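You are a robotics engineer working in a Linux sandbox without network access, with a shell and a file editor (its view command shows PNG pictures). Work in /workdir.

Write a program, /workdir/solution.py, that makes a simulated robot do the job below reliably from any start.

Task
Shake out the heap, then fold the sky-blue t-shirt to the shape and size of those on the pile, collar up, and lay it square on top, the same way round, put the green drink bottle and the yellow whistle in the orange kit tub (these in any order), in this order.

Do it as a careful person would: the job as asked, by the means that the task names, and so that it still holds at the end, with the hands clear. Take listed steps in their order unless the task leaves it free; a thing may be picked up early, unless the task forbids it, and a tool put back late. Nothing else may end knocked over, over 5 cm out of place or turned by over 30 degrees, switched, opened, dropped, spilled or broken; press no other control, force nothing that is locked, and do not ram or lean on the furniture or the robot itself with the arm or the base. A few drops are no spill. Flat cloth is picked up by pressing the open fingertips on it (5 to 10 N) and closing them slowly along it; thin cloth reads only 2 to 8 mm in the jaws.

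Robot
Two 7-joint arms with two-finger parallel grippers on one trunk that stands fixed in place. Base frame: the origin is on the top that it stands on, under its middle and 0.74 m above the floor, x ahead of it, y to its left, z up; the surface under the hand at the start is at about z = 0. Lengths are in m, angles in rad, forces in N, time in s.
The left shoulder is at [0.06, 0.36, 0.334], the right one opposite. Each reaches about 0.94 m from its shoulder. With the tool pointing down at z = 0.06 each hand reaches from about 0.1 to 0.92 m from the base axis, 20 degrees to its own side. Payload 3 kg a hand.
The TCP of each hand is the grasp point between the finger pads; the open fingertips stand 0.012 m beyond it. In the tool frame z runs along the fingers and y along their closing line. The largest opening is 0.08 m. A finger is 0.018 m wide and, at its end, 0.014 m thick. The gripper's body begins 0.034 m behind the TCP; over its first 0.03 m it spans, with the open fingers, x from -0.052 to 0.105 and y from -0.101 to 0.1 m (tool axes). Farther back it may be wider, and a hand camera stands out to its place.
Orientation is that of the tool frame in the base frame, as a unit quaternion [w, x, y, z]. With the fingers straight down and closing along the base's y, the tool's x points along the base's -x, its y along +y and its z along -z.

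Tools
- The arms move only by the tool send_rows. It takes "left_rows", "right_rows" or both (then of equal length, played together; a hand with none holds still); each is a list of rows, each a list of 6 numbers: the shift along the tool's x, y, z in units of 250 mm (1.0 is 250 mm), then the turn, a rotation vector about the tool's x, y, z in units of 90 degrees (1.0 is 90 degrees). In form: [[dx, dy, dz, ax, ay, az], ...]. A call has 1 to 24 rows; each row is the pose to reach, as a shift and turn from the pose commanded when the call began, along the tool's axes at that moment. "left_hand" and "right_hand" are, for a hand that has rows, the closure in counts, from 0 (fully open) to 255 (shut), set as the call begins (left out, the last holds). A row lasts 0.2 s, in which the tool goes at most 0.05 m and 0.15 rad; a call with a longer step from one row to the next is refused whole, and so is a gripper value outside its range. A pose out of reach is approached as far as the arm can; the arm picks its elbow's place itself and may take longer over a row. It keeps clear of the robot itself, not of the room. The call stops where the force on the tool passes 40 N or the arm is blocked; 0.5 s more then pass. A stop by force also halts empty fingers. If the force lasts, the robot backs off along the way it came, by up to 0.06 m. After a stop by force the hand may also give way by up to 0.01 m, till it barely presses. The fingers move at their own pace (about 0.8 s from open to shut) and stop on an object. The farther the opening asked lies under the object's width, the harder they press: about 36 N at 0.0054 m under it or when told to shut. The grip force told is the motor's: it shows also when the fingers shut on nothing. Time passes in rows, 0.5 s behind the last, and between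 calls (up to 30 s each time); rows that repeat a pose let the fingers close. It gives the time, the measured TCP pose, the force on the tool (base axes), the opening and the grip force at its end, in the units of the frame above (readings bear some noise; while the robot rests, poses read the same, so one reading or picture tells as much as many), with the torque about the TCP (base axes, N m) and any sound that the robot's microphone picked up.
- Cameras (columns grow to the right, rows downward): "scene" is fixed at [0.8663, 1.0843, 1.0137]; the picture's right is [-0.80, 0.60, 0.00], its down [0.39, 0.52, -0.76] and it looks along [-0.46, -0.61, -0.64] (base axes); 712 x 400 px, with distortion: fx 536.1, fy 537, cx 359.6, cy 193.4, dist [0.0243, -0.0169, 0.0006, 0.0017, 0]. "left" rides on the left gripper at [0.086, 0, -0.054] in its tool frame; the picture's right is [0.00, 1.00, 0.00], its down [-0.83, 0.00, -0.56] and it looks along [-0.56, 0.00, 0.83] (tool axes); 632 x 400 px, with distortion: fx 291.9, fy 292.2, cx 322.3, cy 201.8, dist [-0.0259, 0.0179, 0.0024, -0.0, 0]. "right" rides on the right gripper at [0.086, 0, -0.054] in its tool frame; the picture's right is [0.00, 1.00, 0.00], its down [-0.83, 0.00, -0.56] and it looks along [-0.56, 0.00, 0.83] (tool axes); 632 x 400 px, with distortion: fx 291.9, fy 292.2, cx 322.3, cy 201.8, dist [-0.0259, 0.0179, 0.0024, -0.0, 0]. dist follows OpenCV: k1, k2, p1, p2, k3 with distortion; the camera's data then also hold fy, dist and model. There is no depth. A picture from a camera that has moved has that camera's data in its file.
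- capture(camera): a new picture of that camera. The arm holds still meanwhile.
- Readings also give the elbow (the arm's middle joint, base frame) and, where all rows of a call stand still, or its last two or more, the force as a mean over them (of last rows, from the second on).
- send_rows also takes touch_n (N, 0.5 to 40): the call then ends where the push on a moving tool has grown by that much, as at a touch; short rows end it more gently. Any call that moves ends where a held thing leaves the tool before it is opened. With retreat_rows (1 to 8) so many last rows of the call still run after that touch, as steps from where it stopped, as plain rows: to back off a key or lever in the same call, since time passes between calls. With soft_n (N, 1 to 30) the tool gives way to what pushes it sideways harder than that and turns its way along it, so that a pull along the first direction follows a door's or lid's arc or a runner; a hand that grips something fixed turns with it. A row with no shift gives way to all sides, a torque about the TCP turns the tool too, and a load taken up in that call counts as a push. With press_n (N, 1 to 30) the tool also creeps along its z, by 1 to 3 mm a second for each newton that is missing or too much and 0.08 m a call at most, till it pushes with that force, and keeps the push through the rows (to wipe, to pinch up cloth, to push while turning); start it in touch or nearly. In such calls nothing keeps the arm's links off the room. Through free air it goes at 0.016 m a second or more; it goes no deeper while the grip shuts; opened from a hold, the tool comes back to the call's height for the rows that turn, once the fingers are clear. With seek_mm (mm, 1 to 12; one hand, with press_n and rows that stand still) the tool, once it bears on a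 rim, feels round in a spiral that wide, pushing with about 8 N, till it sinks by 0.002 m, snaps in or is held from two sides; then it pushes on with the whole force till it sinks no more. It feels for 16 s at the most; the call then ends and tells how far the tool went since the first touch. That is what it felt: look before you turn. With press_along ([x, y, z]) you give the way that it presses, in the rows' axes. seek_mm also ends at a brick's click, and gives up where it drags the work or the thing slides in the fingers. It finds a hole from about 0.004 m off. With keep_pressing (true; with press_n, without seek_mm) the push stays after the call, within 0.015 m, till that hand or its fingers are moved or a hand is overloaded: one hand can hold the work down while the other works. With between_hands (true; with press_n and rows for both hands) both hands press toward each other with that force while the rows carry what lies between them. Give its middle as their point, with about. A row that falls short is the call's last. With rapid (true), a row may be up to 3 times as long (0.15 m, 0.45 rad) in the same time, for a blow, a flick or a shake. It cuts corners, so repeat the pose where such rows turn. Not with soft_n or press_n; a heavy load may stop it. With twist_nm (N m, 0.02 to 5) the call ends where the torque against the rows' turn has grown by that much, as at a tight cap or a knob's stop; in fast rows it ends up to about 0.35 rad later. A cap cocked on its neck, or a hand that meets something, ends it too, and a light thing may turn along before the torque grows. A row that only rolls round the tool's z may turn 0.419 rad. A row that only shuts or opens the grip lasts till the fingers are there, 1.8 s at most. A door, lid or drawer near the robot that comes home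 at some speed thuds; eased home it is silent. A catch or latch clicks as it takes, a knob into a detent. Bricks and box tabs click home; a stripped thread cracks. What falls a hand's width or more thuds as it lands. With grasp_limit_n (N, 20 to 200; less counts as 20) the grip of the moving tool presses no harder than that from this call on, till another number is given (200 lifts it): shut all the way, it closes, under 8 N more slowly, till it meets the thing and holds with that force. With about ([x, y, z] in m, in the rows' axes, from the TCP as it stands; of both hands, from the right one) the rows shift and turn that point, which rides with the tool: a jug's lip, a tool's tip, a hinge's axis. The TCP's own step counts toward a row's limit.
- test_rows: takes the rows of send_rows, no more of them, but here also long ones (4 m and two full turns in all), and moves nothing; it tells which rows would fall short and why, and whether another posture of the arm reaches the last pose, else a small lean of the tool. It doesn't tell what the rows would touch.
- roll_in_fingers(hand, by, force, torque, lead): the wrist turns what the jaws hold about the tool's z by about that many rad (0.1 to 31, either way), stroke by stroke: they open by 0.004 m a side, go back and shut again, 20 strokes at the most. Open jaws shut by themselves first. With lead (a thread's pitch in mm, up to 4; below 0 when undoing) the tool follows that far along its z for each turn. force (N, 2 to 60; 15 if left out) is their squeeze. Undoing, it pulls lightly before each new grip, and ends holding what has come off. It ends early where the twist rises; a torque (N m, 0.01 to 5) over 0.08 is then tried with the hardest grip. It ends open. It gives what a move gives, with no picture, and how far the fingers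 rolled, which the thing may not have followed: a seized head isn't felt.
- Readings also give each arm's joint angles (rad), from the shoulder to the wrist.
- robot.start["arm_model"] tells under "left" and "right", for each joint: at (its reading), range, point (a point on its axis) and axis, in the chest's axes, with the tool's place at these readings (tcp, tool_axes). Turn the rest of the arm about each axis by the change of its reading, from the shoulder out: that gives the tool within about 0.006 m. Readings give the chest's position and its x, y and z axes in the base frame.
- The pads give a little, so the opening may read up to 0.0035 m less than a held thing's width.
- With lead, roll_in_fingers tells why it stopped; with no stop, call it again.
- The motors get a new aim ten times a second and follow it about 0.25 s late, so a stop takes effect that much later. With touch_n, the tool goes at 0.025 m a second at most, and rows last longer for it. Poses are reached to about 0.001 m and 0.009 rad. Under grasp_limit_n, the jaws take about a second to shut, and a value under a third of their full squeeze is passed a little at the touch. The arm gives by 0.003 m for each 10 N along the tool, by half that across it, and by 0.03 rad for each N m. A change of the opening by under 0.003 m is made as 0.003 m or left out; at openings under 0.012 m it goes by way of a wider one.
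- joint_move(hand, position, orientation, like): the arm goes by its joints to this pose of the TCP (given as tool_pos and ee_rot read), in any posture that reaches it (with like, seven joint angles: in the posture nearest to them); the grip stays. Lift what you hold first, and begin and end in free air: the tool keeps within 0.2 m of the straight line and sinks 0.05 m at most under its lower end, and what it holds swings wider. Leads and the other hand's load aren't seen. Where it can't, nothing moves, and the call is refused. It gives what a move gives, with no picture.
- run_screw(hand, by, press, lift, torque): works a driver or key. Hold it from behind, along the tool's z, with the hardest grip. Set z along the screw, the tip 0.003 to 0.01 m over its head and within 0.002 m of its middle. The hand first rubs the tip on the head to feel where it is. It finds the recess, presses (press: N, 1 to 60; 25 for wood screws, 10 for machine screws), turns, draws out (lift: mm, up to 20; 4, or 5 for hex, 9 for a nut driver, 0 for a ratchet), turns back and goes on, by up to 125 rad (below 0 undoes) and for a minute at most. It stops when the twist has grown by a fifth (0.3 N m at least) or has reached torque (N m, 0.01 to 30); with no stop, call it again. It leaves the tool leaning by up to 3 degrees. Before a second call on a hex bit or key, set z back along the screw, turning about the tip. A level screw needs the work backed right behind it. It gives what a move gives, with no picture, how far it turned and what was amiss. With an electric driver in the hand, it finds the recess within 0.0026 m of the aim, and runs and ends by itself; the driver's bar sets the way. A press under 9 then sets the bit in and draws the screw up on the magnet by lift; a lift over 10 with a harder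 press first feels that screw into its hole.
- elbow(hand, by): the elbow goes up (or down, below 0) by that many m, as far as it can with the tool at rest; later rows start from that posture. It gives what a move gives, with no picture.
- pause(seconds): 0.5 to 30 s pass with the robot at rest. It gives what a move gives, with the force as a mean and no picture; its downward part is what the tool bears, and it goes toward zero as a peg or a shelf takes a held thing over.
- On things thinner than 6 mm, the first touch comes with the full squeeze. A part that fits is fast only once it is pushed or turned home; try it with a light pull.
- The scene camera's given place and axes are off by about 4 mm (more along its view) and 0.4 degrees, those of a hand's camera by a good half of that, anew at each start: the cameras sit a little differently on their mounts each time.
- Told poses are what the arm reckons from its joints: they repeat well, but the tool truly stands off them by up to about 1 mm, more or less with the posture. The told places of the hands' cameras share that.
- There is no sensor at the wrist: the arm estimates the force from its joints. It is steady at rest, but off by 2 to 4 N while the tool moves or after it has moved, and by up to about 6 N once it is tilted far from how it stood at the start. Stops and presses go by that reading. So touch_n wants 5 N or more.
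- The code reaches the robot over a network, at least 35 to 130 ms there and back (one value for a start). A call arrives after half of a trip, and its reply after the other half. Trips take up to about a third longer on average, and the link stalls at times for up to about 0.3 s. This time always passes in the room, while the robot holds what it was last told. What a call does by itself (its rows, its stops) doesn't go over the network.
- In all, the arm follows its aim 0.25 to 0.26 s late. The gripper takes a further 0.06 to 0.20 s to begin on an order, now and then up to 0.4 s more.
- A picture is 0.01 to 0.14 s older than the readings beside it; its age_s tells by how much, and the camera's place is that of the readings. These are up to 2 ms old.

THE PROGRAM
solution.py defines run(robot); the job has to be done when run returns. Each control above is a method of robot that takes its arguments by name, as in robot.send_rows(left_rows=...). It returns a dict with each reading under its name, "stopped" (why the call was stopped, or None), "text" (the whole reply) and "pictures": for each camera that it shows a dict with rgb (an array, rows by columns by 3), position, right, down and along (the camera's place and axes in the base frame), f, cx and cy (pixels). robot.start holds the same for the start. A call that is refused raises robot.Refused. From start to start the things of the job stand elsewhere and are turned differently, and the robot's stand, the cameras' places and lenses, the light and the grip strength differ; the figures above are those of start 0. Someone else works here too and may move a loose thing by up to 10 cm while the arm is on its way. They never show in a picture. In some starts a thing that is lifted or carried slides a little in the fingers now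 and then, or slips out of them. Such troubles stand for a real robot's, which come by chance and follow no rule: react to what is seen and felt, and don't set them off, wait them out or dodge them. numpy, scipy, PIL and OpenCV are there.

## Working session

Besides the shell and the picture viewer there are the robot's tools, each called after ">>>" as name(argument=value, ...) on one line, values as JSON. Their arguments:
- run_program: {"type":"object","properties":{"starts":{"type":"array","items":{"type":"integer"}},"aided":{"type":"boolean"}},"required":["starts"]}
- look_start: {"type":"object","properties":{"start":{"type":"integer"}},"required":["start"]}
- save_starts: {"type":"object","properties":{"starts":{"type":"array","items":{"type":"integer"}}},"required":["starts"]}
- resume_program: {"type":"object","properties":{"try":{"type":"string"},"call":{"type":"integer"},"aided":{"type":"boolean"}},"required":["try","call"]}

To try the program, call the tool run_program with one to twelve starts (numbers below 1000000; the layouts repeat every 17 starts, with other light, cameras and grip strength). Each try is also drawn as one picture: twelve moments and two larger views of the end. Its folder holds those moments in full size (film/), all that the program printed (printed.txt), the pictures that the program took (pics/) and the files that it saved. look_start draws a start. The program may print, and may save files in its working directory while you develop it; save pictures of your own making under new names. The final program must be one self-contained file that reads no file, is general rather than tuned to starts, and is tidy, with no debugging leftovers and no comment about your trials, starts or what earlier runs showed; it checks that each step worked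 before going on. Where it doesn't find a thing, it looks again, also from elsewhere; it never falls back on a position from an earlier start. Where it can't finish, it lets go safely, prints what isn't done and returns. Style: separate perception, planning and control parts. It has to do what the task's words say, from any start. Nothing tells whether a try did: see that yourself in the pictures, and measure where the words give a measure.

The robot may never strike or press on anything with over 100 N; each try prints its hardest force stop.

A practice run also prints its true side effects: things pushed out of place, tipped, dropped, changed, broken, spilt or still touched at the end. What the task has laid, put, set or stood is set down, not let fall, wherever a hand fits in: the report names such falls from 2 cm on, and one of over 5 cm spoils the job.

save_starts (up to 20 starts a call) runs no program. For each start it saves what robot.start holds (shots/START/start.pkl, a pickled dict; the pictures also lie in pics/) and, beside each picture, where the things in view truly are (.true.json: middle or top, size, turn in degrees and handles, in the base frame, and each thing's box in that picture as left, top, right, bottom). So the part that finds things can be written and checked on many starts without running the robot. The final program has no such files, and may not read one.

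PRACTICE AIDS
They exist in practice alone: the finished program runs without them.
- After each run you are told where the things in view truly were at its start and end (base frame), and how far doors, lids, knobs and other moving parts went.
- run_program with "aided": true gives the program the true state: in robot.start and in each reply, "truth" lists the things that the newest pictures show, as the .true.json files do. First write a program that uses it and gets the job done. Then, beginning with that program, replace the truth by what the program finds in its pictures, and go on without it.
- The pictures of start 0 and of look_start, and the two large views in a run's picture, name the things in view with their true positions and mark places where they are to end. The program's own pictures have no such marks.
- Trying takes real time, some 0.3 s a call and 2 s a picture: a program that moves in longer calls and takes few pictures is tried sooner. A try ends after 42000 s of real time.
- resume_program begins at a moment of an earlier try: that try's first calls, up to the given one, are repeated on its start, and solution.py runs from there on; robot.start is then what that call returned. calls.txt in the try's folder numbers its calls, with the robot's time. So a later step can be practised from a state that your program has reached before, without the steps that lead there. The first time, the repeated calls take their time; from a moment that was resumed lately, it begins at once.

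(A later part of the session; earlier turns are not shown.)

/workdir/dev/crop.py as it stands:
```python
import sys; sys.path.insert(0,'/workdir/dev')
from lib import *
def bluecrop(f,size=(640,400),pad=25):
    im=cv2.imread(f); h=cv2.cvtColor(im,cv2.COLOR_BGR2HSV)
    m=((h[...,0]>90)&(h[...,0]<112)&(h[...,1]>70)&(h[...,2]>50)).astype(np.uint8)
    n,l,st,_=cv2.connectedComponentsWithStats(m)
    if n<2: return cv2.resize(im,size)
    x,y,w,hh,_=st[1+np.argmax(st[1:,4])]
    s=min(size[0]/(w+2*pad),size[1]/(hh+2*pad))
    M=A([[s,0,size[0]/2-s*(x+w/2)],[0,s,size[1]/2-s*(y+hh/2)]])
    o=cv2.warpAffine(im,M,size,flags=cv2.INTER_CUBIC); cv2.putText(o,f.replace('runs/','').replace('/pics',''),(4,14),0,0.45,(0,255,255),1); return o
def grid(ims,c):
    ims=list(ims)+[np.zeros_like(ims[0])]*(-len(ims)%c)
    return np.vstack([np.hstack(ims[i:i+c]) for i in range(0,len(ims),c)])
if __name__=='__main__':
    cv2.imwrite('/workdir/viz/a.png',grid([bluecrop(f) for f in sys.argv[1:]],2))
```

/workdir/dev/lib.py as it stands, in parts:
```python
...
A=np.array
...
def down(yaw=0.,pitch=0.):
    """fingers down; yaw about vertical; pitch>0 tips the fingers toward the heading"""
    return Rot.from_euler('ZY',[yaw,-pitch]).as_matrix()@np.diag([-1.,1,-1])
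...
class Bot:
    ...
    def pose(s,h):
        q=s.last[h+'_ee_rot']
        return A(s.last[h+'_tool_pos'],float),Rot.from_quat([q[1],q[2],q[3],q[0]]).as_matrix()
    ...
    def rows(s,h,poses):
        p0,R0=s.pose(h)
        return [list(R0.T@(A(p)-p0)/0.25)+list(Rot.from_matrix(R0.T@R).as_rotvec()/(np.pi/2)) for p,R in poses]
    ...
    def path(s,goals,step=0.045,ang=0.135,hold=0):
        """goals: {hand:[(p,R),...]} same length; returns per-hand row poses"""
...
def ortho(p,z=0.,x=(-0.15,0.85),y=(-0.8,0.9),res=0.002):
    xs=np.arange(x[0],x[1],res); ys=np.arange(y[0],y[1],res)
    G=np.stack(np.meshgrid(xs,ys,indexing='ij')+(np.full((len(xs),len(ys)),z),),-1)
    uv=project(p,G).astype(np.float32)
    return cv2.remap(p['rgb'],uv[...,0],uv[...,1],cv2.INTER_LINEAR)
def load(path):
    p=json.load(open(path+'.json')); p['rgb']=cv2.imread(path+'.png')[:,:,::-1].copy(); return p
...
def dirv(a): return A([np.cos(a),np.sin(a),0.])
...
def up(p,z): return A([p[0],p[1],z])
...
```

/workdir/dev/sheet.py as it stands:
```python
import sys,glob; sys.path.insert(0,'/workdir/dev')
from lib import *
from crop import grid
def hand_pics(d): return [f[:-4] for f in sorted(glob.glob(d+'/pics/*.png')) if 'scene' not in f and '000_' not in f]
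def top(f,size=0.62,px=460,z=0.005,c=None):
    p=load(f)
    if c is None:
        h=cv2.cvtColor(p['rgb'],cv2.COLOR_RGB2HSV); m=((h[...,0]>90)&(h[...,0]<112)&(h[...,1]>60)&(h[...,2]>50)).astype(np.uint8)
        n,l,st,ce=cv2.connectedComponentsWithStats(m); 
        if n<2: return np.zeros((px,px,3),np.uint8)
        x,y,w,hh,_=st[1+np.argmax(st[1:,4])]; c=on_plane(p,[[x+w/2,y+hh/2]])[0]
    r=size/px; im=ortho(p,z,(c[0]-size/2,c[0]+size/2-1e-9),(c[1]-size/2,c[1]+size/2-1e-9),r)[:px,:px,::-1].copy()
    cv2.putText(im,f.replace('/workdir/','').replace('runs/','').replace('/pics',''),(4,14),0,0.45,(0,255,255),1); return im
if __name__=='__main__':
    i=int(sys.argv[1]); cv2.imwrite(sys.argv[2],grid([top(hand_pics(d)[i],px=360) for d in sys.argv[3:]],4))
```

```bash
cd /workdir; python3 dev/sheet.py -1 viz/a.png runs/005_*; python3 dev/sheet.py -2 viz/b.png runs/005_*; ls runs/005_start2 runs/005_start2/*/; cat runs/005_start2/log.txt | cut -c1-250; cat shots/2/pics/000_scene.true.json
```

```text
runs/005_start2:
calls.txt
film
film.png
log.txt
pics
printed.txt
solution.py

runs/005_start2/film/:
00_0s.png
01_2s.png
02_10s.png
03_10s.png
04_15s.png
05_18s.png
06_18s.png
07_25s.png
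08_25s.png
09_30s.png
10_34s.png
11_34s.png

runs/005_start2/pics/:
000_left.json
000_left.png
000_right.json
000_right.png
000_scene.json
000_scene.png
002_left.json
002_left.png
003_right.json
003_right.png
004_scene.json
004_scene.png
009_scene.json
009_scene.png
014_right.json
014_right.png
015_scene.json
015_scene.png
020_scene.json
020_scene.png
025_right.json
025_right.png
026_scene.json
026_scene.png
2 same 0.07 0.05
[1] survey t=1.4 real=7 stop=None L=[0.3861, 0.3603, 0.5355] F=[0.7, -0.5, -0.8] g=0.0801 R=[0.386, -0.2996, 0.5356] F=[0.0, 0.8, -0.7] g=0.0801
         h0 [0.434, -0.09, 0.001] h1 [0.506, -0.081, 0.001] s2 [0.562, -0.184, 0.001] s3 [0.458, -0.009, 0.001] n [0.597, -0.108, 0.005] open 0.2 top 0.111
   cap left real=9
   cap right real=10
   cap scene real=12
[2] down t=4.8 real=90 stop=None L=[0.4591, 0.002, 0.0141] F=[-2.0, -0.3, 9.3] g=0.0502 R=[0.5715, -0.1826, 0.014] F=[-1.4, 2.3, 8.7] g=0.0499
         h0 [0.434, -0.09, 0.001] h1 [0.506, -0.082, 0.001] s2 [0.564, -0.183, 0.001] s3 [0.459, -0.01, 0.001] n [0.597, -0.108, 0.005] open 0.2 top 0.111
[3] close t=6.3 real=233 stop=None L=[0.4588, 0.0009, 0.0138] F=[-1.6, -2.6, 10.3] g=0.0035 R=[0.5729, -0.1819, 0.0137] F=[2.8, 1.8, 13.2] g=0.0053
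         h0 [0.434, -0.089, 0.001] h1 [0.507, -0.082, 0.001] s2 [0.57, -0.178, 0.011] s3 [0.464, -0.009, 0.013] n [0.598, -0.109, 0.005] open 0.19 top 0.11
[4] lift t=9.8 real=817 stop=None L=[0.5788, 0.1476, 0.3765] F=[1.2, -2.2, 0.7] g=0.0035 R=[0.5805, -0.3208, 0.3736] F=[-2.4, 3.0, -0.4] g=0.0044
         h0 [0.555, 0.038, 0.074] h1 [0.554, -0.263, 0.098] s2 [0.58, -0.316, 0.371] s3 [0.578, 0.136, 0.375] n [0.586, -0.09, 0.267] open 0.17 top 0.386
   cap scene real=833
[5] lay1 t=12.6 real=1470 stop=None L=[0.3508, 0.1348, 0.0253] F=[-0.6, -1.5, 0.9] g=0.0035 R=[0.3489, -0.3054, 0.0258] F=[0.5, 2.8, 0.5] g=0.0044
         h0 [0.582, 0.024, 0.002] h1 [0.614, -0.267, 0.002] s2 [0.349, -0.3, 0.023] s3 [0.351, 0.123, 0.024] n [0.46, -0.092, 0.008] open 0.61 top 0.039
[6] open t=15.3 real=1615 stop=None L=[0.351, 0.1349, 0.0252] F=[-0.7, -1.3, 1.1] g=0.0504 R=[0.3488, -0.3061, 0.0258] F=[0.8, 1.2, 0.7] g=0.0495
         h0 [0.582, 0.024, 0.002] h1 [0.614, -0.267, 0.002] s2 [0.331, -0.301, 0.006] s3 [0.345, 0.125, 0.012] n [0.461, -0.092, 0.006] open 0.63 top 0.035
[7] look first t=17.7 real=1664 stop=None L=[0.3602, 0.4307, 0.3198] F=[0.7, -1.1, -1.2] g=0.0801 R=[0.5142, -0.0871, 0.4371] F=[2.1, 1.8, -0.4] g=0.0796
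         h0 [0.582, 0.024, 0.002] h1 [0.614, -0.267, 0.002] s2 [0.331, -0.3, 0.003] s3 [0.345, 0.125, 0.012] n [0.461, -0.092, 0.006] open 0.63 top 0.035
   cap right real=1666
   cap scene real=1667
[8] down t=20.6 real=1701 stop=None L=[0.5689, 0.0177, 0.0167] F=[-1.4, -1.1, 8.0] g=0.0499 R=[0.5975, -0.263, 0.0141] F=[-2.4, 0.5, 9.3] g=0.0497
         h0 [0.581, 0.025, 0.001] h1 [0.614, -0.267, 0.003] s2 [0.331, -0.3, 0.003] s3 [0.345, 0.125, 0.012] n [0.461, -0.092, 0.006] open 0.63 top 0.035
[9] close t=22.7 real=1768 stop=None L=[0.5696, 0.0176, 0.0167] F=[-0.2, -2.6, 11.5] g=0.0044 R=[0.5987, -0.263, 0.014] F=[0.9, 2.0, 12.2] g=0.0029
         h0 [0.569, 0.023, 0.001] h1 [0.6, -0.262, 0.001] s2 [0.356, -0.311, 0.003] s3 [0.357, 0.121, 0.009] n [0.475, -0.094, 0.006] open 0.59 top 0.033
[10] lift2 t=25.2 real=1856 stop=None L=[0.3361, 0.0563, 0.4966] F=[-0.4, -2.0, 0.4] g=0.0044 R=[0.3335, -0.2286, 0.4955] F=[-0.4, -0.1, 0.3] g=0.0026
         h0 [0.336, 0.062, 0.48] h1 [0.334, -0.228, 0.483] s2 [0.287, -0.243, 0.167] s3 [0.231, 0.075, 0.247] n [0.269, -0.007, 0.132] open 0.23 top 0.501
   cap scene real=1861
[11] lay2 t=28.3 real=1971 stop=None L=[0.6789, 0.0515, 0.0227] F=[-0.8, 0.5, 1.9] g=0.0044 R=[0.6797, -0.227, 0.0237] F=[0.5, 0.1, 0.4] g=0.0029
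         h0 [0.679, 0.057, 0.007] h1 [0.681, -0.226, 0.011] s2 [0.365, -0.254, 0.014] s3 [0.445, 0.092, 0.024] n [0.323, -0.007, 0.002] open 0.85 top 0.039
[12] open t=30.5 real=2023 stop=None L=[0.68, 0.0518, 0.0217] F=[-0.3, -0.1, 1.1] g=0.0605 R=[0.6808, -0.2271, 0.0224] F=[-0.4, 1.2, 0.7] g=0.0594
         h0 [0.682, 0.063, 0.008] h1 [0.701, -0.224, 0.011] s2 [0.365, -0.254, 0.014] s3 [0.446, 0.093, 0.025] n [0.324, -0.007, 0.002] open 0.87 top 0.039
[13] look second t=33.4 real=2051 stop=None L=[0.3625, 0.4323, 0.3207] F=[-0.7, -1.1, 0.6] g=0.0801 R=[0.5265, -0.0865, 0.4357] F=[1.2, 0.5, 1.7] g=0.0801
         h0 [0.681, 0.063, 0.008] h1 [0.701, -0.224, 0.011] s2 [0.365, -0.254, 0.014] s3 [0.446, 0.093, 0.025] n [0.324, -0.007, 0.002] open 0.87 top 0.039
   cap right real=2053
   cap scene real=2054
{"time_s": 0.0, "things": [{"name": "sky-blue t-shirt", "centre": [0.513, -0.086, 0.032], "corners": [[0.442, 0.014, 0.004], [0.412, -0.035, 0.004], [0.561, -0.203, 0.008], [0.611, -0.13, 0.002]], "top_z": 0.111, "own_corners": [[0.434, -0.09, 0.001], [0.506, -0.081, 0.001], [0.562, -0.184, 0.001], [0.458, -0.009, 0.001]], "lies_open": 0.2, "neck": [0.597, -0.108, 0.005], "box": [176, 230, 317, 345]}, {"name": "green drink bottle", "centre": [0.466, 0.195, 0.078], "size": [0.054, 0.054, 0.14], "yaw": 94.0, "tilt": 0, "foot_top_z": [0.008, 0.148], "box": [406, 203, 444, 272]}, {"name": "tub", "top": [0.579, 0.254, 0.012], "size": [0.154, 0.114], "yaw": 94.0}, {"name": "yellow whistle", "centre": [0.428, 0.3, 0.019], "size": [0.024, 0.048, 0.019], "yaw": 99.0, "tilt": 25, "foot_top_z": [0.0, 0.038], "box": [470, 227, 492, 248]}, {"name": "orange kit tub", "centre": [0.579, 0.254, 0.033], "size": [0.16, 0.12, 0.05], "yaw": 94.0, "tilt": 0, "foot_top_z": [0.008, 0.058], "box":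 [412, 265, 534, 357]}, {"name": "football kit board", "centre": [0.537, 0.251, 0.004], "size": [0.17, 0.21, 0.008], "yaw": 94.0, "tilt": 0, "foot_top_z": [0.0, 0.008], "box": [399, 240, 532, 363]}]}
```

View /workdir/viz/a.png

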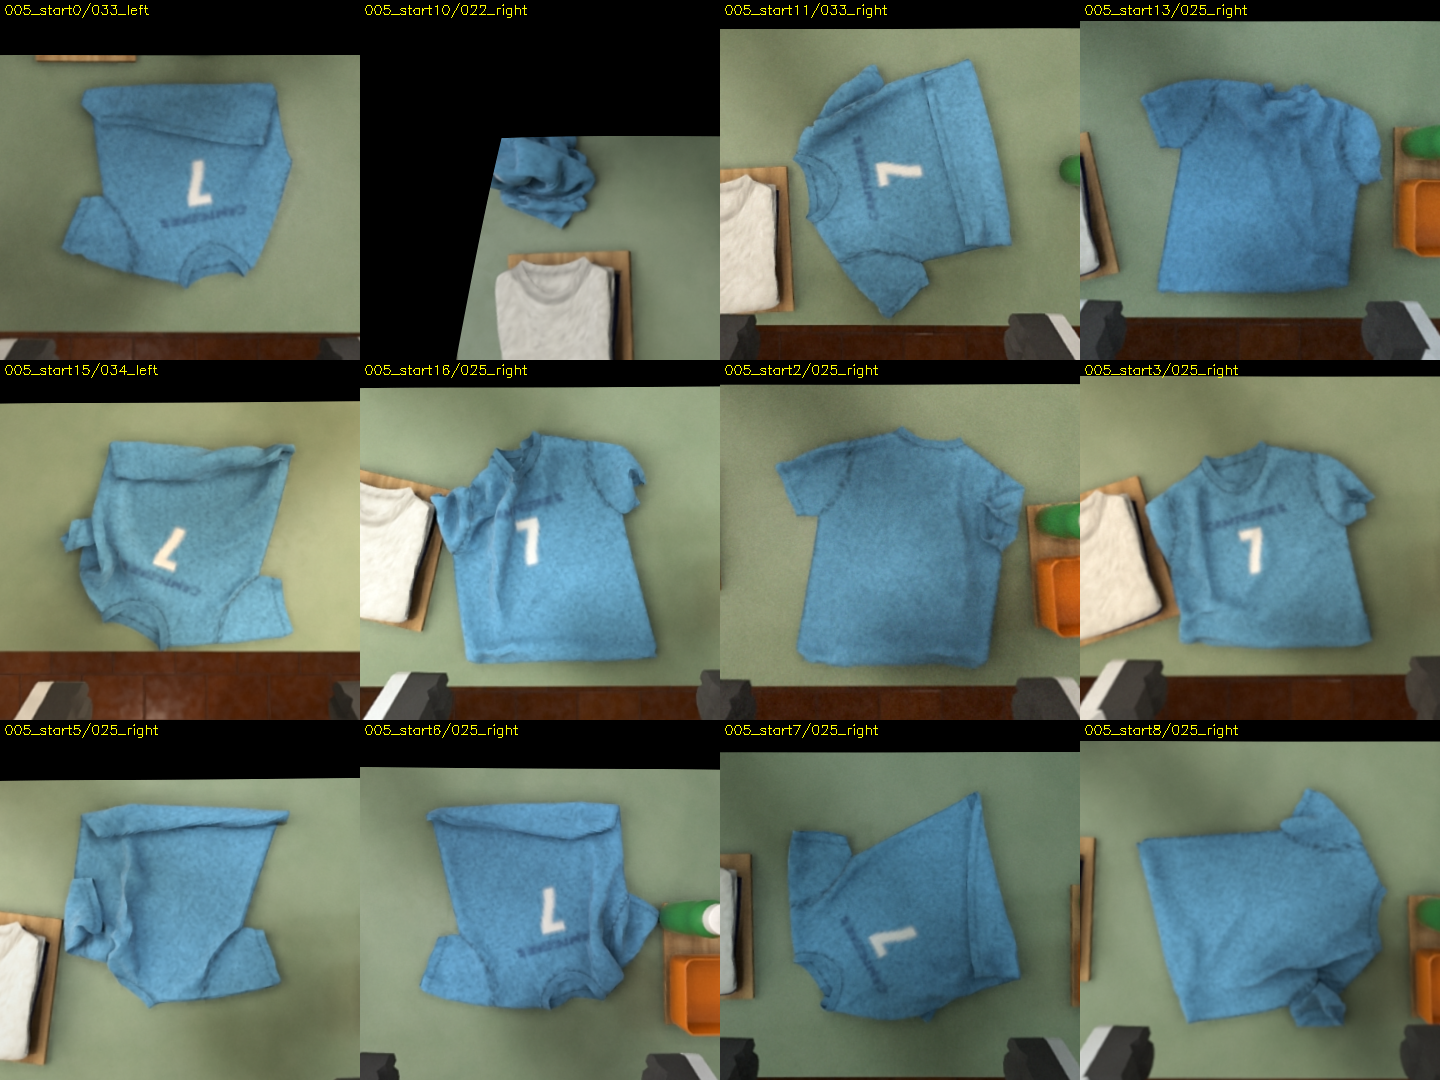

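View /workdir/viz/b.png

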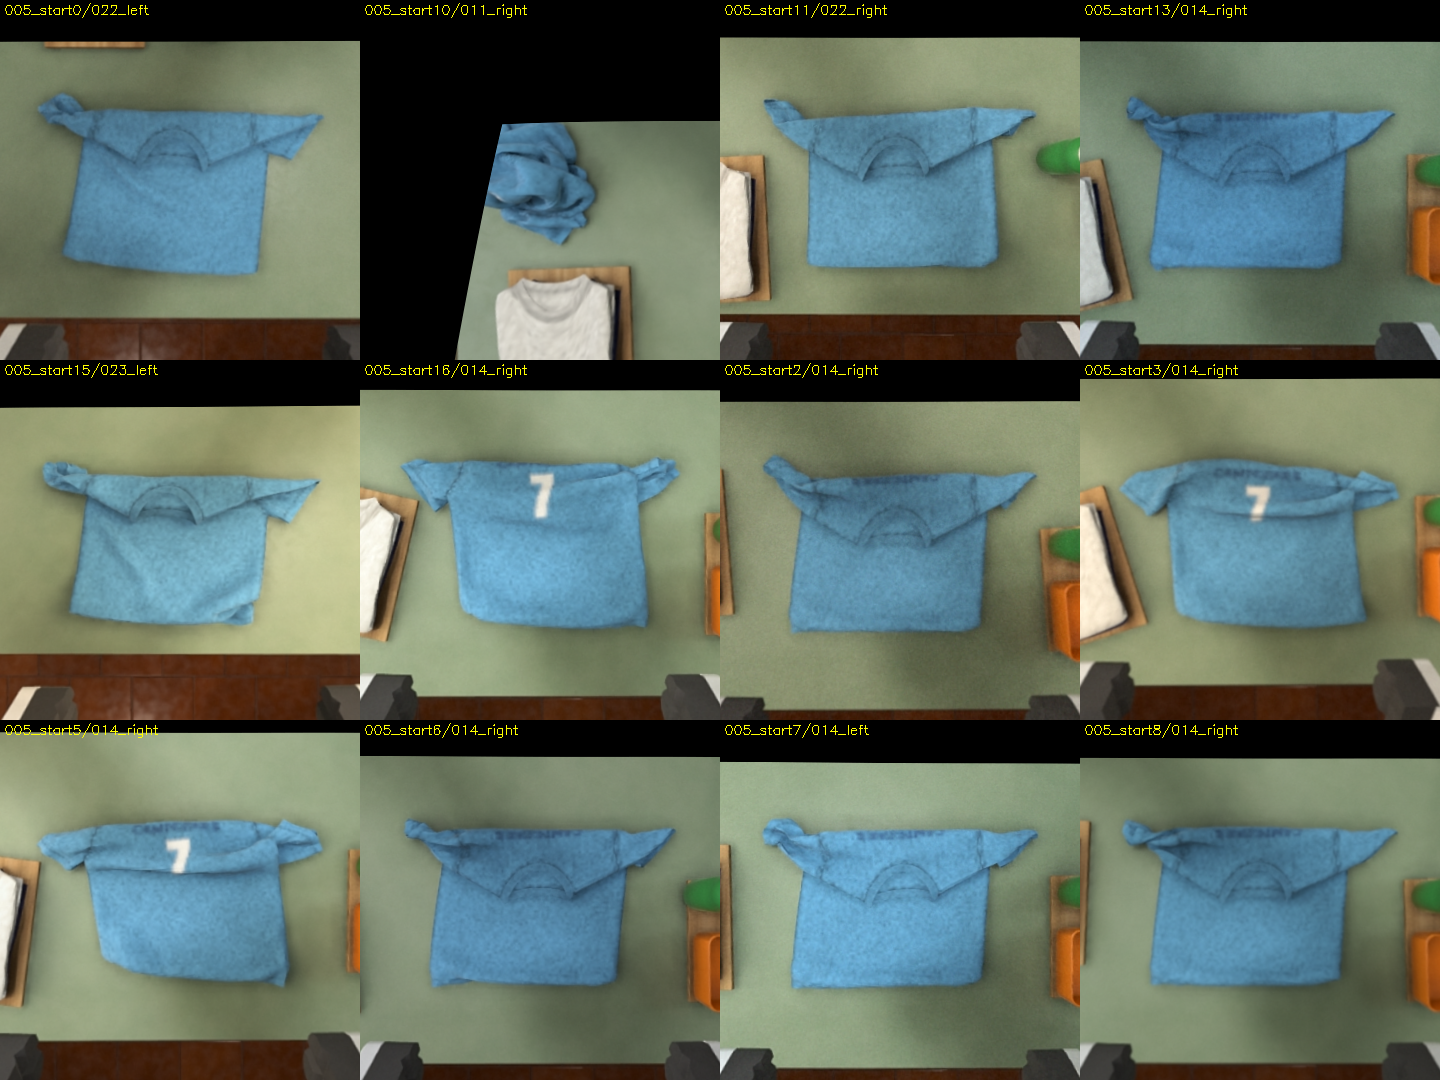

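View /workdir/start0/pics/000_scene.png

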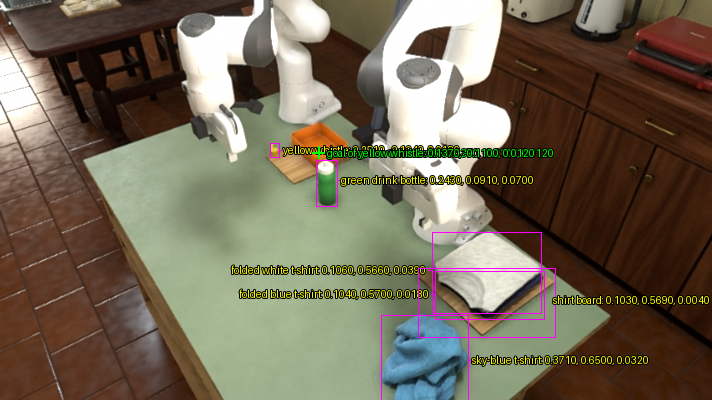

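```bash
cd /workdir; cat dev/tables.py | head -50; python3 - <<'E'
import json,glob,pickle
for k in range(17):
    T={}
    for f in glob.glob(f'shots/{k}/pics/*.true.json'):
        for t in json.load(open(f))['things']: T[t['name']]=t
    s=''
    for n,a in (('sky-blue t-shirt','heap'),('folded white t-shirt','pile'),('shirt board','pb'),('orange kit tub','tub'),('football kit board','kb'),('green drink bottle','bot'),('yellow whistle','wh')):
        t=T.get(n)
        if t: s+=f" {a}({t['centre'][0]:.2f},{t['centre'][1]:.2f},{t.get('yaw',0):.0f}{'/t%d'%t['tilt'] if t.get('tilt') else ''})"
        else: s+=f' {a}(?)'
    print(k,s)
d=pickle.load(open('shots/0/start.pkl','rb')); print(d.keys()); print(d['text'][:1500])
E
ls viz
```

```text
import sys; sys.path.insert(0,'/workdir/dev')
from lib import *
ims=[]
for s in range(17):
    d=pickle.load(open(f'/workdir/shots/{s}/start.pkl','rb'))
    im=ortho(d['pictures']['scene'],res=0.005,x=(-0.2,0.9),y=(-0.9,0.9))
    for c in ('left','right'):
        o=ortho(d['pictures'][c],res=0.005,x=(-0.2,0.9),y=(-0.9,0.9))
        m=(im.sum(2)==0); im[m]=o[m]
    im=im[:,:,::-1].copy()
    for y in np.arange(-0.8,0.81,0.2): cv2.line(im,(int((y+0.9)/0.005),0),(int((y+0.9)/0.005),220),(255,255,255) if abs(y)<.01 else (90,90,90),1)
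    for x in np.arange(0,0.81,0.2): cv2.line(im,(0,int((x+0.2)/0.005)),(360,int((x+0.2)/0.005)),(255,255,255) if abs(x)<.01 else (90,90,90),1)
    cv2.putText(im,str(s),(5,20),0,0.7,(0,255,255),2); ims.append(im)
ims+= [np.zeros_like(ims[0])]*3
cv2.imwrite('/workdir/viz/tables.png',np.vstack([np.hstack(ims[r*4:r*4+4]) for r in range(5)]))
0  heap(0.37,0.65,0) pile(0.11,0.57,-89) pb(0.10,0.57,-90) tub(?) kb(?) bot(0.24,0.09,150) wh(0.25,-0.19,-34)
1  heap(0.51,0.06,0) pile(?) pb(?) tub(0.56,0.41,94) kb(0.52,0.41,94) bot(0.47,0.22,-172/t90) wh(0.44,0.47,155)
2  heap(0.51,-0.09,0) pile(?) pb(?) tub(0.58,0.25,94) kb(0.54,0.25,94) bot(0.47,0.20,94) wh(0.43,0.30,99/t25)
3  heap(0.51,-0.05,0) pile(?) pb(?) tub(0.56,0.31,91) kb(0.52,0.31,91) bot(0.45,0.26,91) wh(0.44,0.37,-141)
4  heap(0.32,-0.49,0) pile(0.59,-0.44,96) pb(0.59,-0.44,95) tub(0.56,0.30,93) kb(0.52,0.30,93) bot(0.48,0.10,-174/t90) wh(0.42,0.38,144)
5  heap(0.51,-0.00,0) pile(?) pb(?) tub(0.57,0.37,89) kb(0.53,0.37,89) bot(0.45,0.32,89) wh(0.46,0.42,70)
6  heap(0.51,-0.04,0) pile(?) pb(?) tub(0.58,0.31,90) kb(0.53,0.31,90) bot(0.46,0.23,70) wh(0.45,0.34,-1)
7  heap(0.51,0.06,0) pile(?) pb(?) tub(0.56,0.41,90) kb(0.52,0.41,90) bot(0.45,0.36,90) wh(0.42,0.47,-154)
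8  heap(0.51,-0.04,0) pile(?) pb(?) tub(0.58,0.30,92) kb(0.53,0.30,92) bot(0.46,0.25,92) wh(0.46,0.36,-178)
9  heap(0.32,-0.45,0) pile(0.59,-0.33,94) pb(0.60,-0.33,93) tub(0.56,0.36,90) kb(0.52,0.36,90) bot(0.52,0.17,4/t90) wh(0.42,0.46,-99)
10  heap(0.26,-0.51,0) pile(0.54,-0.45,93) pb(0.54,-0.45,92) tub(0.53,0.25,86) kb(0.49,0.26,86) bot(0.41,0.21,86) wh(0.43,0.36,-129/t23)
11  heap(0.27,-0.46,0) pile(0.55,-0.37,94) pb(0.55,-0.38,93) tub(0.52,0.37,89) kb(0.47,0.37,89) bot(0.44,0.20,81) wh(0.41,0.44,15)
12  heap(0.51,-0.09,0) pile(?) pb(?) tub(0.56,0.26,90) kb(0.52,0.26,90) bot(0.50,0.11,-9) wh(0.41,0.35,-60/t25)
13  heap(0.51,-0.04,0) pile(0.57,-0.38,104) pb(0.57,-0.38,103) tub(0.56,0.31,90) kb(0.52,0.31,90) bot(0.45,0.26,90) wh(0.46,0.34,-141)
14  heap(0.51,0.06,0) pile(?) pb(?) tub(0.57,0.41,93) kb(0.53,0.41,93) bot(0.46,0.25,-156) wh(0.40,0.47,140/t90)
15  heap(0.31,0.64,0) pile(?) pb(?) tub(?) kb(?) bot(0.20,-0.11,-85) wh(0.22,-0.24,-50)
16  heap(0.51,-0.05,0) pile(?) pb(?) tub(0.58,0.31,90) kb(0.54,0.31,90) bot(0.46,0.26,90) wh(0.48,0.36,-77)
dict_keys(['stopped', 'text', 't', 'left_tool_pos', 'left_ee_rot', 'left_force', 'left_ft_torque', 'left_finger_gap', 'left_finger_force', 'left_joint angles', 'left_elbow', 'right_tool_pos', 'right_ee_rot', 'right_force', 'right_ft_torque', 'right_finger_gap', 'right_finger_force', 'right_joint angles', 'right_elbow', 'chest position', 'chest axes', 'pictures', 'arm_model'])
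t: 0.0
left_tool_pos: [0.342, 0.5307, 0.3389]
left_ee_rot: [0.0, 0.0, 1.0, 0.0]
left_force: [0.0, 0.0, 0.0]
left_ft_torque: [0.0, 0.0, 0.0]
left_finger_gap: 0.0799
left_finger_force: 0.1
left_joint angles: [-0.555, -0.707, 0.009, 2.7, 0.007, 1.148, -0.55]
left_elbow: [-0.061, 0.284, 0.6282]
right_tool_pos: [0.5204, 0.1041, 0.3161]
right_ee_rot: [0.0, 0.0, 1.0, 0.0]
right_force: [0.0, 0.0, 0.0]
right_ft_torque: [0.0, 0.0, 0.0]
right_finger_gap: 0.0799
right_finger_force: 0.0
right_joint angles: [0.525, 0.347, 0.305, 1.658, -0.113, 1.152, 0.859]
right_elbow: [0.2049, -0.2469, 0.6039]
chest position: [-0.0001, -0.0001, 0.334]
chest axes: [[1.0, 0.0, 0.0], [0.0, 1.0, 0.0], [0.0, 0.0, 1.0]]
a.png
b.png
scenes0.png
scenes1.png
scenes2.png
tables.png
```

```bash
cd /workdir; cat > dev/survey_sheet.py <<'E'
import sys,glob; sys.path.insert(0,'/workdir/dev')
from lib import *
from crop import grid
ims=[]
for d in sorted(glob.glob('runs/005_*'),key=lambda s:int(s.split('start')[1])):
    o=[ortho(load(d+'/pics/'+f),res=0.0033,x=(-0.15,0.85),y=(-0.8,0.85)) for f in ('002_left','003_right')]
    ys=np.arange(-0.8,0.85,0.0033); im=np.where((ys>0.03)[None,:,None],o[0],o[1])[:,:,::-1].copy()
    for y in np.arange(-0.8,0.81,0.2): cv2.line(im,(int((y+0.8)/0.0033),0),(int((y+0.8)/0.0033),310),(255,255,255) if abs(y)<.01 else (90,90,90),1)
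    for x in np.arange(0,0.81,0.2): cv2.line(im,(0,int((x+0.15)/0.0033)),(500,int((x+0.15)/0.0033)),(255,255,255) if abs(x)<.01 else (90,90,90),1)
    cv2.putText(im,d.split('start')[1],(5,25),0,0.8,(0,255,255),2); ims.append(im)
cv2.imwrite('viz/a.png',grid(ims,3))
E
python3 dev/survey_sheet.py; cat dev/crop.py
```

```text
import sys; sys.path.insert(0,'/workdir/dev')
from lib import *
def bluecrop(f,size=(640,400),pad=25):
    im=cv2.imread(f); h=cv2.cvtColor(im,cv2.COLOR_BGR2HSV)
    m=((h[...,0]>90)&(h[...,0]<112)&(h[...,1]>70)&(h[...,2]>50)).astype(np.uint8)
    n,l,st,_=cv2.connectedComponentsWithStats(m)
    if n<2: return cv2.resize(im,size)
    x,y,w,hh,_=st[1+np.argmax(st[1:,4])]
    s=min(size[0]/(w+2*pad),size[1]/(hh+2*pad))
    M=A([[s,0,size[0]/2-s*(x+w/2)],[0,s,size[1]/2-s*(y+hh/2)]])
    o=cv2.warpAffine(im,M,size,flags=cv2.INTER_CUBIC); cv2.putText(o,f.replace('runs/','').replace('/pics',''),(4,14),0,0.45,(0,255,255),1); return o
def grid(ims,c):
    ims=list(ims)+[np.zeros_like(ims[0])]*(-len(ims)%c)
    return np.vstack([np.hstack(ims[i:i+c]) for i in range(0,len(ims),c)])
if __name__=='__main__':
    cv2.imwrite('/workdir/viz/a.png',grid([bluecrop(f) for f in sys.argv[1:]],2))
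```

View /workdir/viz/a.png

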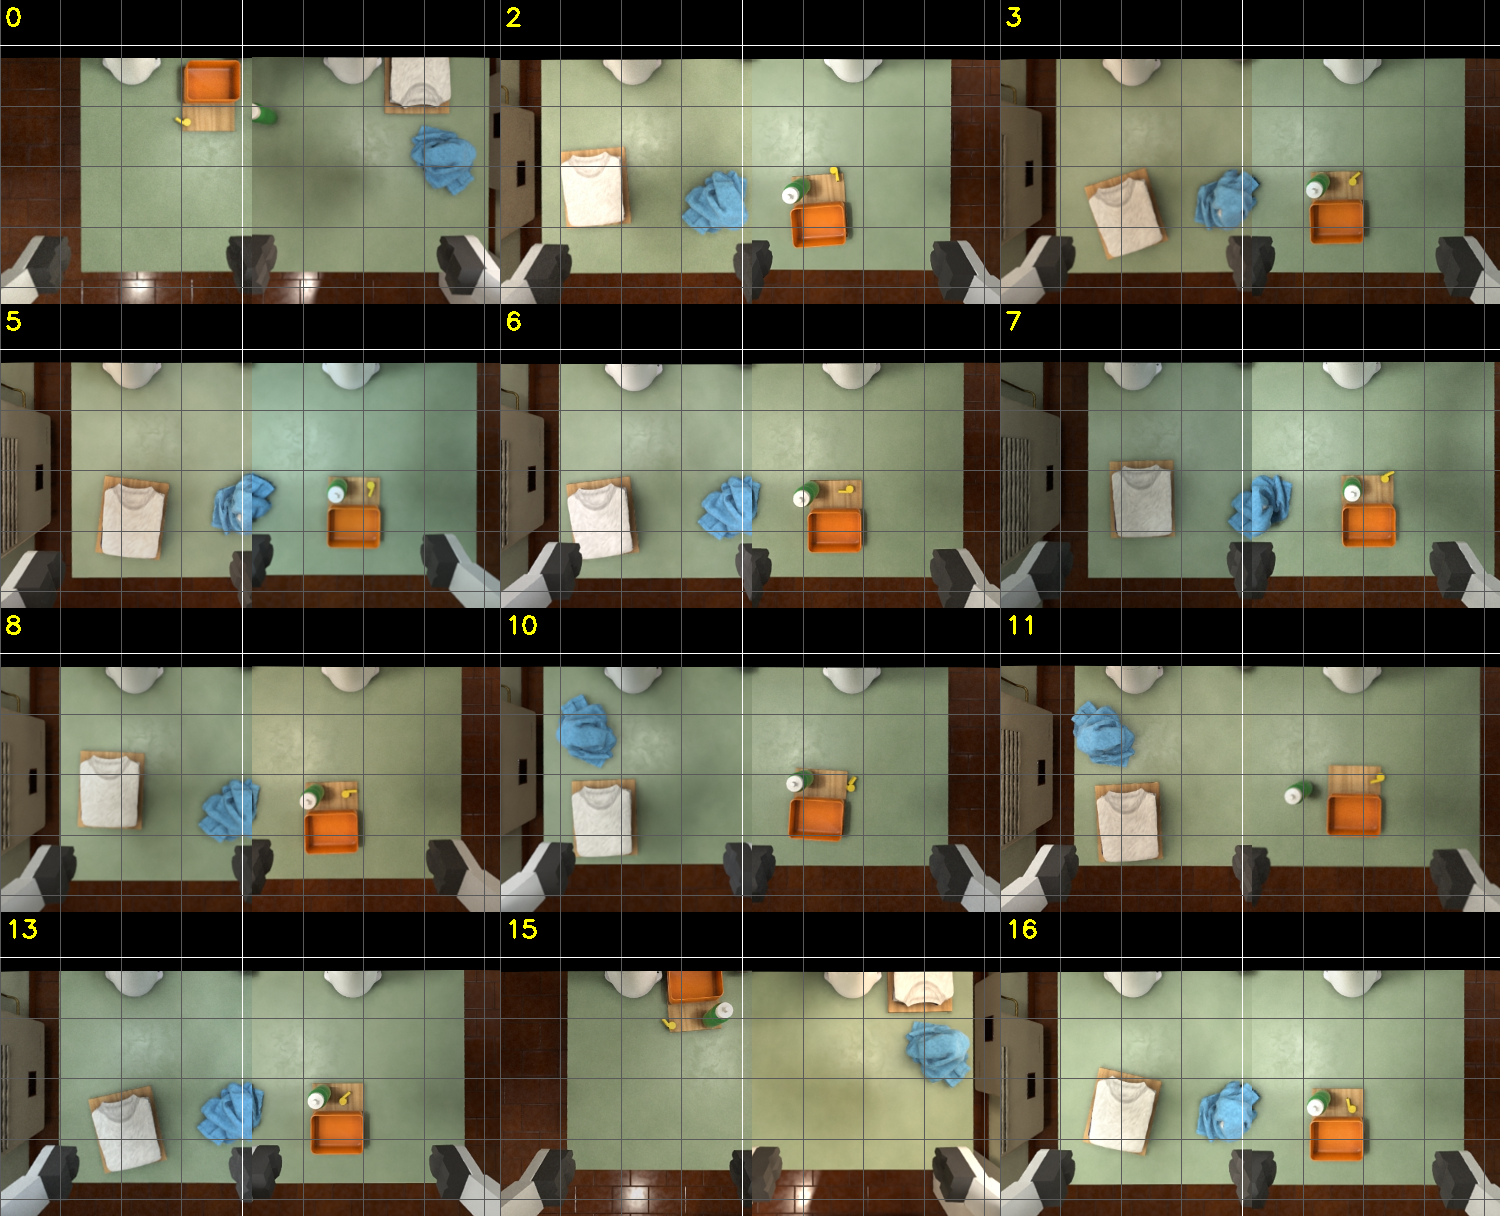

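```bash
cd /workdir; cat runs/005_start2/calls.txt | cut -c1-150 | head -8; cat > solution.py <<'E'
import sys; sys.path.insert(0,'/workdir/dev')
from lib import *
@logged
def run(robot):
    print('begin',time.strftime('%H:%M:%S'),list(robot.start.keys()))
    b=Bot(robot)
    def test(tag,P,Y,pitch=0):
        t=time.time(); a={}
        for h in P:
            p0,R0=b.pose(h)
            a[h+'_rows']=b.rows(h,[(up(P[h],0.25),down(Y[h],pitch)),(up(P[h],0.012),down(Y[h],pitch))])
        r=robot.test_rows(**a); print(tag,'%.1fs'%(time.time()-t),{k:v for k,v in r.items() if k!='pictures' and k!='truth'})
    for th in (90,45,0,135,180):
        a=np.radians(th)
        for c in ((0.4,0.0),(0.4,0.2),(0.4,-0.2)):
            for d,pitch in ((0.15,0),(0.15,0.2),(0.3,0)):
                P={'left':A([*c,0])+dirv(a)*d/2,'right':A([*c,0])-dirv(a)*d/2}
                test(f'{th} {c} {d} {pitch}',P,{'left':a-np.pi,'right':a},pitch)
    print('end',time.strftime('%H:%M:%S'))
E
```

```text
1 1.4 s send_rows
2 1.4 s capture
3 1.5 s capture
4 1.6 s capture
5 4.8 s send_rows
6 6.3 s send_rows
7 9.8 s send_rows
8 9.8 s capture
```

>>> resume_program(try="005_start2", call=1, aided=true)

```text
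start 2: the program ran to its end; ended at 4 s after 45 calls; force stops 0; side effects: none; picture: runs/006_start2/film.png
truly, at the start (base frame, m): sky-blue t-shirt middle [0.513, -0.086, 0.032], its own corners (two of the hem, then the upper outer ends) [[0.434, -0.09, 0.001], [0.506, -0.081, 0.001], [0.562, -0.184, 0.001], [0.458, -0.009, 0.001]], the middle of its top edge [0.597, -0.108, 0.005], 20% lying open; green drink bottle middle [0.466, 0.195, 0.078], turned 94.0 degrees; tub top [0.579, 0.254, 0.012], turned 94.0 degrees; yellow whistle middle [0.428, 0.3, 0.019], turned 99.0 degrees; orange kit tub middle [0.579, 0.254, 0.033], turned 94.0 degrees; football kit board middle [0.537, 0.251, 0.004], turned 94.0 degrees
truly, at the end (base frame, m): sky-blue t-shirt middle [0.513, -0.086, 0.032], its own corners (two of the hem, then the upper outer ends) [[0.434, -0.09, 0.001], [0.506, -0.081, 0.001], [0.562, -0.184, 0.001], [0.458, -0.009, 0.001]], the middle of its top edge [0.597, -0.108, 0.005], 20% lying open; green drink bottle middle [0.466, 0.195, 0.078], turned 94.0 degrees; tub top [0.579, 0.254, 0.012], turned 94.0 degrees; yellow whistle middle [0.428, 0.3, 0.019], turned 99.0 degrees
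ok
```

>>> resume_program(try="005_start7", call=1, aided=true)

```text
start 7: the program ran to its end; ended at 5 s after 45 calls; force stops 0; side effects: none; picture: runs/007_start7/film.png
truly, at the start (base frame, m): sky-blue t-shirt middle [0.513, 0.064, 0.032], its own corners (two of the hem, then the upper outer ends) [[0.434, 0.06, 0.001], [0.506, 0.069, 0.001], [0.562, -0.034, 0.001], [0.458, 0.141, 0.001]], the middle of its top edge [0.597, 0.042, 0.005], 20% lying open; green drink bottle middle [0.445, 0.36, 0.078], turned 90.0 degrees; tub top [0.563, 0.41, 0.012], turned 90.0 degrees; yellow whistle middle [0.419, 0.475, 0.018], turned -154.0 degrees; orange kit tub middle [0.563, 0.41, 0.033], turned 90.0 degrees; football kit board middle [0.52, 0.41, 0.004], turned 90.0 degrees
truly, at the end (base frame, m): sky-blue t-shirt middle [0.513, 0.064, 0.032], its own corners (two of the hem, then the upper outer ends) [[0.434, 0.06, 0.001], [0.506, 0.069, 0.001], [0.562, -0.034, 0.001], [0.458, 0.141, 0.001]], the middle of its top edge [0.597, 0.042, 0.005], 20% lying open; green drink bottle middle [0.445, 0.36, 0.078], turned 90.0 degrees; tub top [0.563, 0.41, 0.012], turned 90.0 degrees; yellow whistle middle [0.419, 0.475, 0.018], turned -154.0 degrees
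ok
```

```bash
cd /workdir; ls runs | tail -4; cut -c1-420 runs/006_start2/log.txt; head -1 runs/007_start7/log.txt; tail -1 runs/007_start7/log.txt
```

```text
005_start7
005_start8
006_start2
007_start7
begin 14:36:11 ['stopped', 'text', 't', 'left_tool_pos', 'left_ee_rot', 'left_force', 'left_ft_torque', 'left_finger_gap', 'left_finger_force', 'left_joint angles', 'left_elbow', 'right_tool_pos', 'right_ee_rot', 'right_force', 'right_ft_torque', 'right_finger_gap', 'right_finger_force', 'right_joint angles', 'right_elbow', "left joints allow a turn about the tool's z of", "right joints allow a turn about the tool's 
90 (0.4, 0.0) 0.15 0 0.8s {'stopped': None, 'text': 'every row is in reach', 'every row is in reach': ''}
90 (0.4, 0.0) 0.15 0.2 2.1s {'stopped': None, 'text': 'every row is in reach', 'every row is in reach': ''}
90 (0.4, 0.0) 0.3 0 0.8s {'stopped': None, 'text': 'every row is in reach', 'every row is in reach': ''}
90 (0.4, 0.2) 0.15 0 0.8s {'stopped': None, 'text': 'every row is in reach', 'every row is in reach': ''}
90 (0.4, 0.2) 0.15 0.2 0.7s {'stopped': None, 'text': 'every row is in reach', 'every row is in reach': ''}
90 (0.4, 0.2) 0.3 0 0.5s {'stopped': None, 'text': 'every row is in reach', 'every row is in reach': ''}
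90 (0.4, -0.2) 0.15 0 2.2s {'stopped': None, 'text': 'every row is in reach', 'every row is in reach': ''}
90 (0.4, -0.2) 0.15 0.2 0.7s {'stopped': None, 'text': 'every row is in reach', 'every row is in reach': ''}
90 (0.4, -0.2) 0.3 0 0.9s {'stopped': None, 'text': 'every row is in reach', 'every row is in reach': ''}
45 (0.4, 0.0) 0.15 0 2.0s {'stopped': None, 'text': 'every row is in reach', 'every row is in reach': ''}
45 (0.4, 0.0) 0.15 0.2 0.6s {'stopped': None, 'text': 'every row is in reach', 'every row is in reach': ''}
45 (0.4, 0.0) 0.3 0 0.6s {'stopped': None, 'text': 'every row is in reach', 'every row is in reach': ''}
45 (0.4, 0.2) 0.15 0 1.7s {'stopped': None, 'text': 'every row is in reach', 'every row is in reach': ''}
45 (0.4, 0.2) 0.15 0.2 0.9s {'stopped': None, 'text': 'every row is in reach', 'every row is in reach': ''}
45 (0.4, 0.2) 0.3 0 0.7s {'stopped': None, 'text': 'every row is in reach', 'every row is in reach': ''}
45 (0.4, -0.2) 0.15 0 0.7s {'stopped': None, 'text': 'every row is in reach', 'every row is in reach': ''}
45 (0.4, -0.2) 0.15 0.2 1.6s {'stopped': None, 'text': 'right hand would fall short: row 2 (row 2: the arm would meet the other arm; short by 0.14 m and 0.0 rad; another posture of the arm reaches the last pose)', 'right hand would fall short': 'row 2 (row 2: the arm would meet the other arm; short by 0.14 m and 0.0 rad; another posture of the arm reaches the last pose)'}
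45 (0.4, -0.2) 0.3 0 1.6s {'stopped': None, 'text': "right hand would fall short: row 2 (row 2: the arm would meet the robot's body; short by 0.211 m and 0.0 rad; another posture of the arm reaches the last pose)", 'right hand would fall short': "row 2 (row 2: the arm would meet the robot's body; short by 0.211 m and 0.0 rad; another posture of the arm reaches the last pose)"}
0 (0.4, 0.0) 0.15 0 1.9s {'stopped': None, 'text': 'every row is in reach', 'every row is in reach': ''}
0 (0.4, 0.0) 0.15 0.2 2.2s {'stopped': None, 'text': 'every row is in reach', 'every row is in reach': ''}
0 (0.4, 0.0) 0.3 0 0.9s {'stopped': None, 'text': 'every row is in reach', 'every row is in reach': ''}
0 (0.4, 0.2) 0.15 0 4.6s {'stopped': None, 'text': 'left hand would fall short: row 1 (row 1: the arm would meet the other arm; short by 0.011 m and 0.105 rad; another posture of the arm reaches the last pose)\nright hand would fall short: row 1 (row 1: the arm would meet the other arm; short by 0.037 m and 0.017 rad; another posture of the arm reaches the last pose)', 'left hand would fall short': 'row 1 (row 1: the
0 (0.4, 0.2) 0.15 0.2 2.3s {'stopped': None, 'text': 'every row is in reach', 'every row is in reach': ''}
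0 (0.4, 0.2) 0.3 0 1.0s {'stopped': None, 'text': 'every row is in reach', 'every row is in reach': ''}
0 (0.4, -0.2) 0.15 0 4.8s {'stopped': None, 'text': 'left hand would fall short: row 1 (row 1: the arm would meet the other arm; short by 0.021 m and 0.105 rad; another posture of the arm reaches the last pose)\nright hand would fall short: row 1 (row 1: the arm would meet the other arm; short by 0.008 m and 0.017 rad; another posture of the arm reaches the last pose)', 'left hand would fall short': 'row 1 (row 1: th
0 (0.4, -0.2) 0.15 0.2 0.9s {'stopped': None, 'text': 'every row is in reach', 'every row is in reach': ''}
0 (0.4, -0.2) 0.3 0 2.2s {'stopped': None, 'text': 'right hand would fall short: row 2 (row 2: joint 2, 4 at its end (1 is at the shoulder); short by 0.173 m and 0.0 rad; another posture of the arm reaches the last pose)', 'right hand would fall short': 'row 2 (row 2: joint 2, 4 at its end (1 is at the shoulder); short by 0.173 m and 0.0 rad; another posture of the arm reaches the last pose)'}
135 (0.4, 0.0) 0.15 0 2.2s {'stopped': None, 'text': 'left hand would fall short: row 2 (row 2: the arm would meet the other arm; short by 0.156 m and 0.0 rad; another posture of the arm reaches the last pose)', 'left hand would fall short': 'row 2 (row 2: the arm would meet the other arm; short by 0.156 m and 0.0 rad; another posture of the arm reaches the last pose)'}
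135 (0.4, 0.0) 0.15 0.2 0.8s {'stopped': None, 'text': 'every row is in reach', 'every row is in reach': ''}
135 (0.4, 0.0) 0.3 0 0.6s {'stopped': None, 'text': 'every row is in reach', 'every row is in reach': ''}
135 (0.4, 0.2) 0.15 0 0.7s {'stopped': None, 'text': 'every row is in reach', 'every row is in reach': ''}
135 (0.4, 0.2) 0.15 0.2 1.9s {'stopped': None, 'text': 'left hand would fall short: row 2 (row 2: the arm would meet the other arm; short by 0.141 m and 0.0 rad; another posture of the arm reaches the last pose)', 'left hand would fall short': 'row 2 (row 2: the arm would meet the other arm; short by 0.141 m and 0.0 rad; another posture of the arm reaches the last pose)'}
135 (0.4, 0.2) 0.3 0 1.4s {'stopped': None, 'text': "left hand would fall short: row 2 (row 2: the arm would meet the robot's body; short by 0.21 m and 0.0 rad; another posture of the arm reaches the last pose)", 'left hand would fall short': "row 2 (row 2: the arm would meet the robot's body; short by 0.21 m and 0.0 rad; another posture of the arm reaches the last pose)"}
135 (0.4, -0.2) 0.15 0 2.9s {'stopped': None, 'text': 'left hand would fall short: row 1, 2 (row 1: the arm would meet the other arm; short by 0.038 m and 0.052 rad; another posture of the arm reaches the last pose)', 'left hand would fall short': 'row 1, 2 (row 1: the arm would meet the other arm; short by 0.038 m and 0.052 rad; another posture of the arm reaches the last pose)'}
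135 (0.4, -0.2) 0.15 0.2 0.6s {'stopped': None, 'text': 'every row is in reach', 'every row is in reach': ''}
135 (0.4, -0.2) 0.3 0 0.6s {'stopped': None, 'text': 'every row is in reach', 'every row is in reach': ''}
180 (0.4, 0.0) 0.15 0 2.9s {'stopped': None, 'text': 'left hand would fall short: row 1 (row 1: the arm would meet the other arm; short by 0.079 m and 0.07 rad; another posture of the arm reaches the last pose)', 'left hand would fall short': 'row 1 (row 1: the arm would meet the other arm; short by 0.079 m and 0.07 rad; another posture of the arm reaches the last pose)'}
180 (0.4, 0.0) 0.15 0.2 1.7s {'stopped': None, 'text': 'every row is in reach', 'every row is in reach': ''}
180 (0.4, 0.0) 0.3 0 0.7s {'stopped': None, 'text': 'every row is in reach', 'every row is in reach': ''}
180 (0.4, 0.2) 0.15 0 3.6s {'stopped': None, 'text': 'left hand would fall short: row 1, 2 (row 1: the arm would meet the other arm; short by 0.008 m and 0.017 rad; another posture of the arm reaches the last pose)\nright hand would fall short: row 1 (row 1: the arm would meet the other arm; short by 0.018 m and 0.105 rad; another posture of the arm reaches the last pose)', 'left hand would fall short': 'row 1, 2 (ro
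180 (0.4, 0.2) 0.15 0.2 0.6s {'stopped': None, 'text': 'every row is in reach', 'every row is in reach': ''}
180 (0.4, 0.2) 0.3 0 1.7s {'stopped': None, 'text': 'left hand would fall short: row 2 (row 2: joint 2, 4 at its end (1 is at the shoulder); short by 0.167 m and 0.0 rad; another posture of the arm reaches the last pose)', 'left hand would fall short': 'row 2 (row 2: joint 2, 4 at its end (1 is at the shoulder); short by 0.167 m and 0.0 rad; another posture of the arm reaches the last pose)'}
180 (0.4, -0.2) 0.15 0 3.0s {'stopped': None, 'text': 'left hand would fall short: row 1 (row 1: the arm would meet the other arm; short by 0.147 m and 0.105 rad; another posture of the arm reaches the last pose)', 'left hand would fall short': 'row 1 (row 1: the arm would meet the other arm; short by 0.147 m and 0.105 rad; another posture of the arm reaches the last pose)'}
180 (0.4, -0.2) 0.15 0.2 3.2s {'stopped': None, 'text': 'left hand would fall short: row 1 (row 1: the arm would meet the other arm; short by 0.101 m and 0.105 rad; another posture of the arm reaches the last pose)', 'left hand would fall short': 'row 1 (row 1: the arm would meet the other arm; short by 0.101 m and 0.105 rad; another posture of the arm reaches the last pose)'}
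180 (0.4, -0.2) 0.3 0 0.8s {'stopped': None, 'text': 'every row is in reach', 'every row is in reach': ''}
end 14:37:21
begin 14:38:56 ['stopped', 'text', 't', 'left_tool_pos', 'left_ee_rot', 'left_force', 'left_ft_torque', 'left_finger_gap', 'left_finger_force', 'left_joint angles', 'left_elbow', 'right_tool_pos', 'right_ee_rot', 'right_force', 'right_ft_torque', 'right_finger_gap', 'right_finger_force', 'right_joint angles', 'right_elbow', "left joints allow a turn about the tool's z of", "right joints allow a turn about the tool's z of", 'chest position', 'chest axes', 'truth', 'pictures', 'arm_model']
end 14:40:06
```

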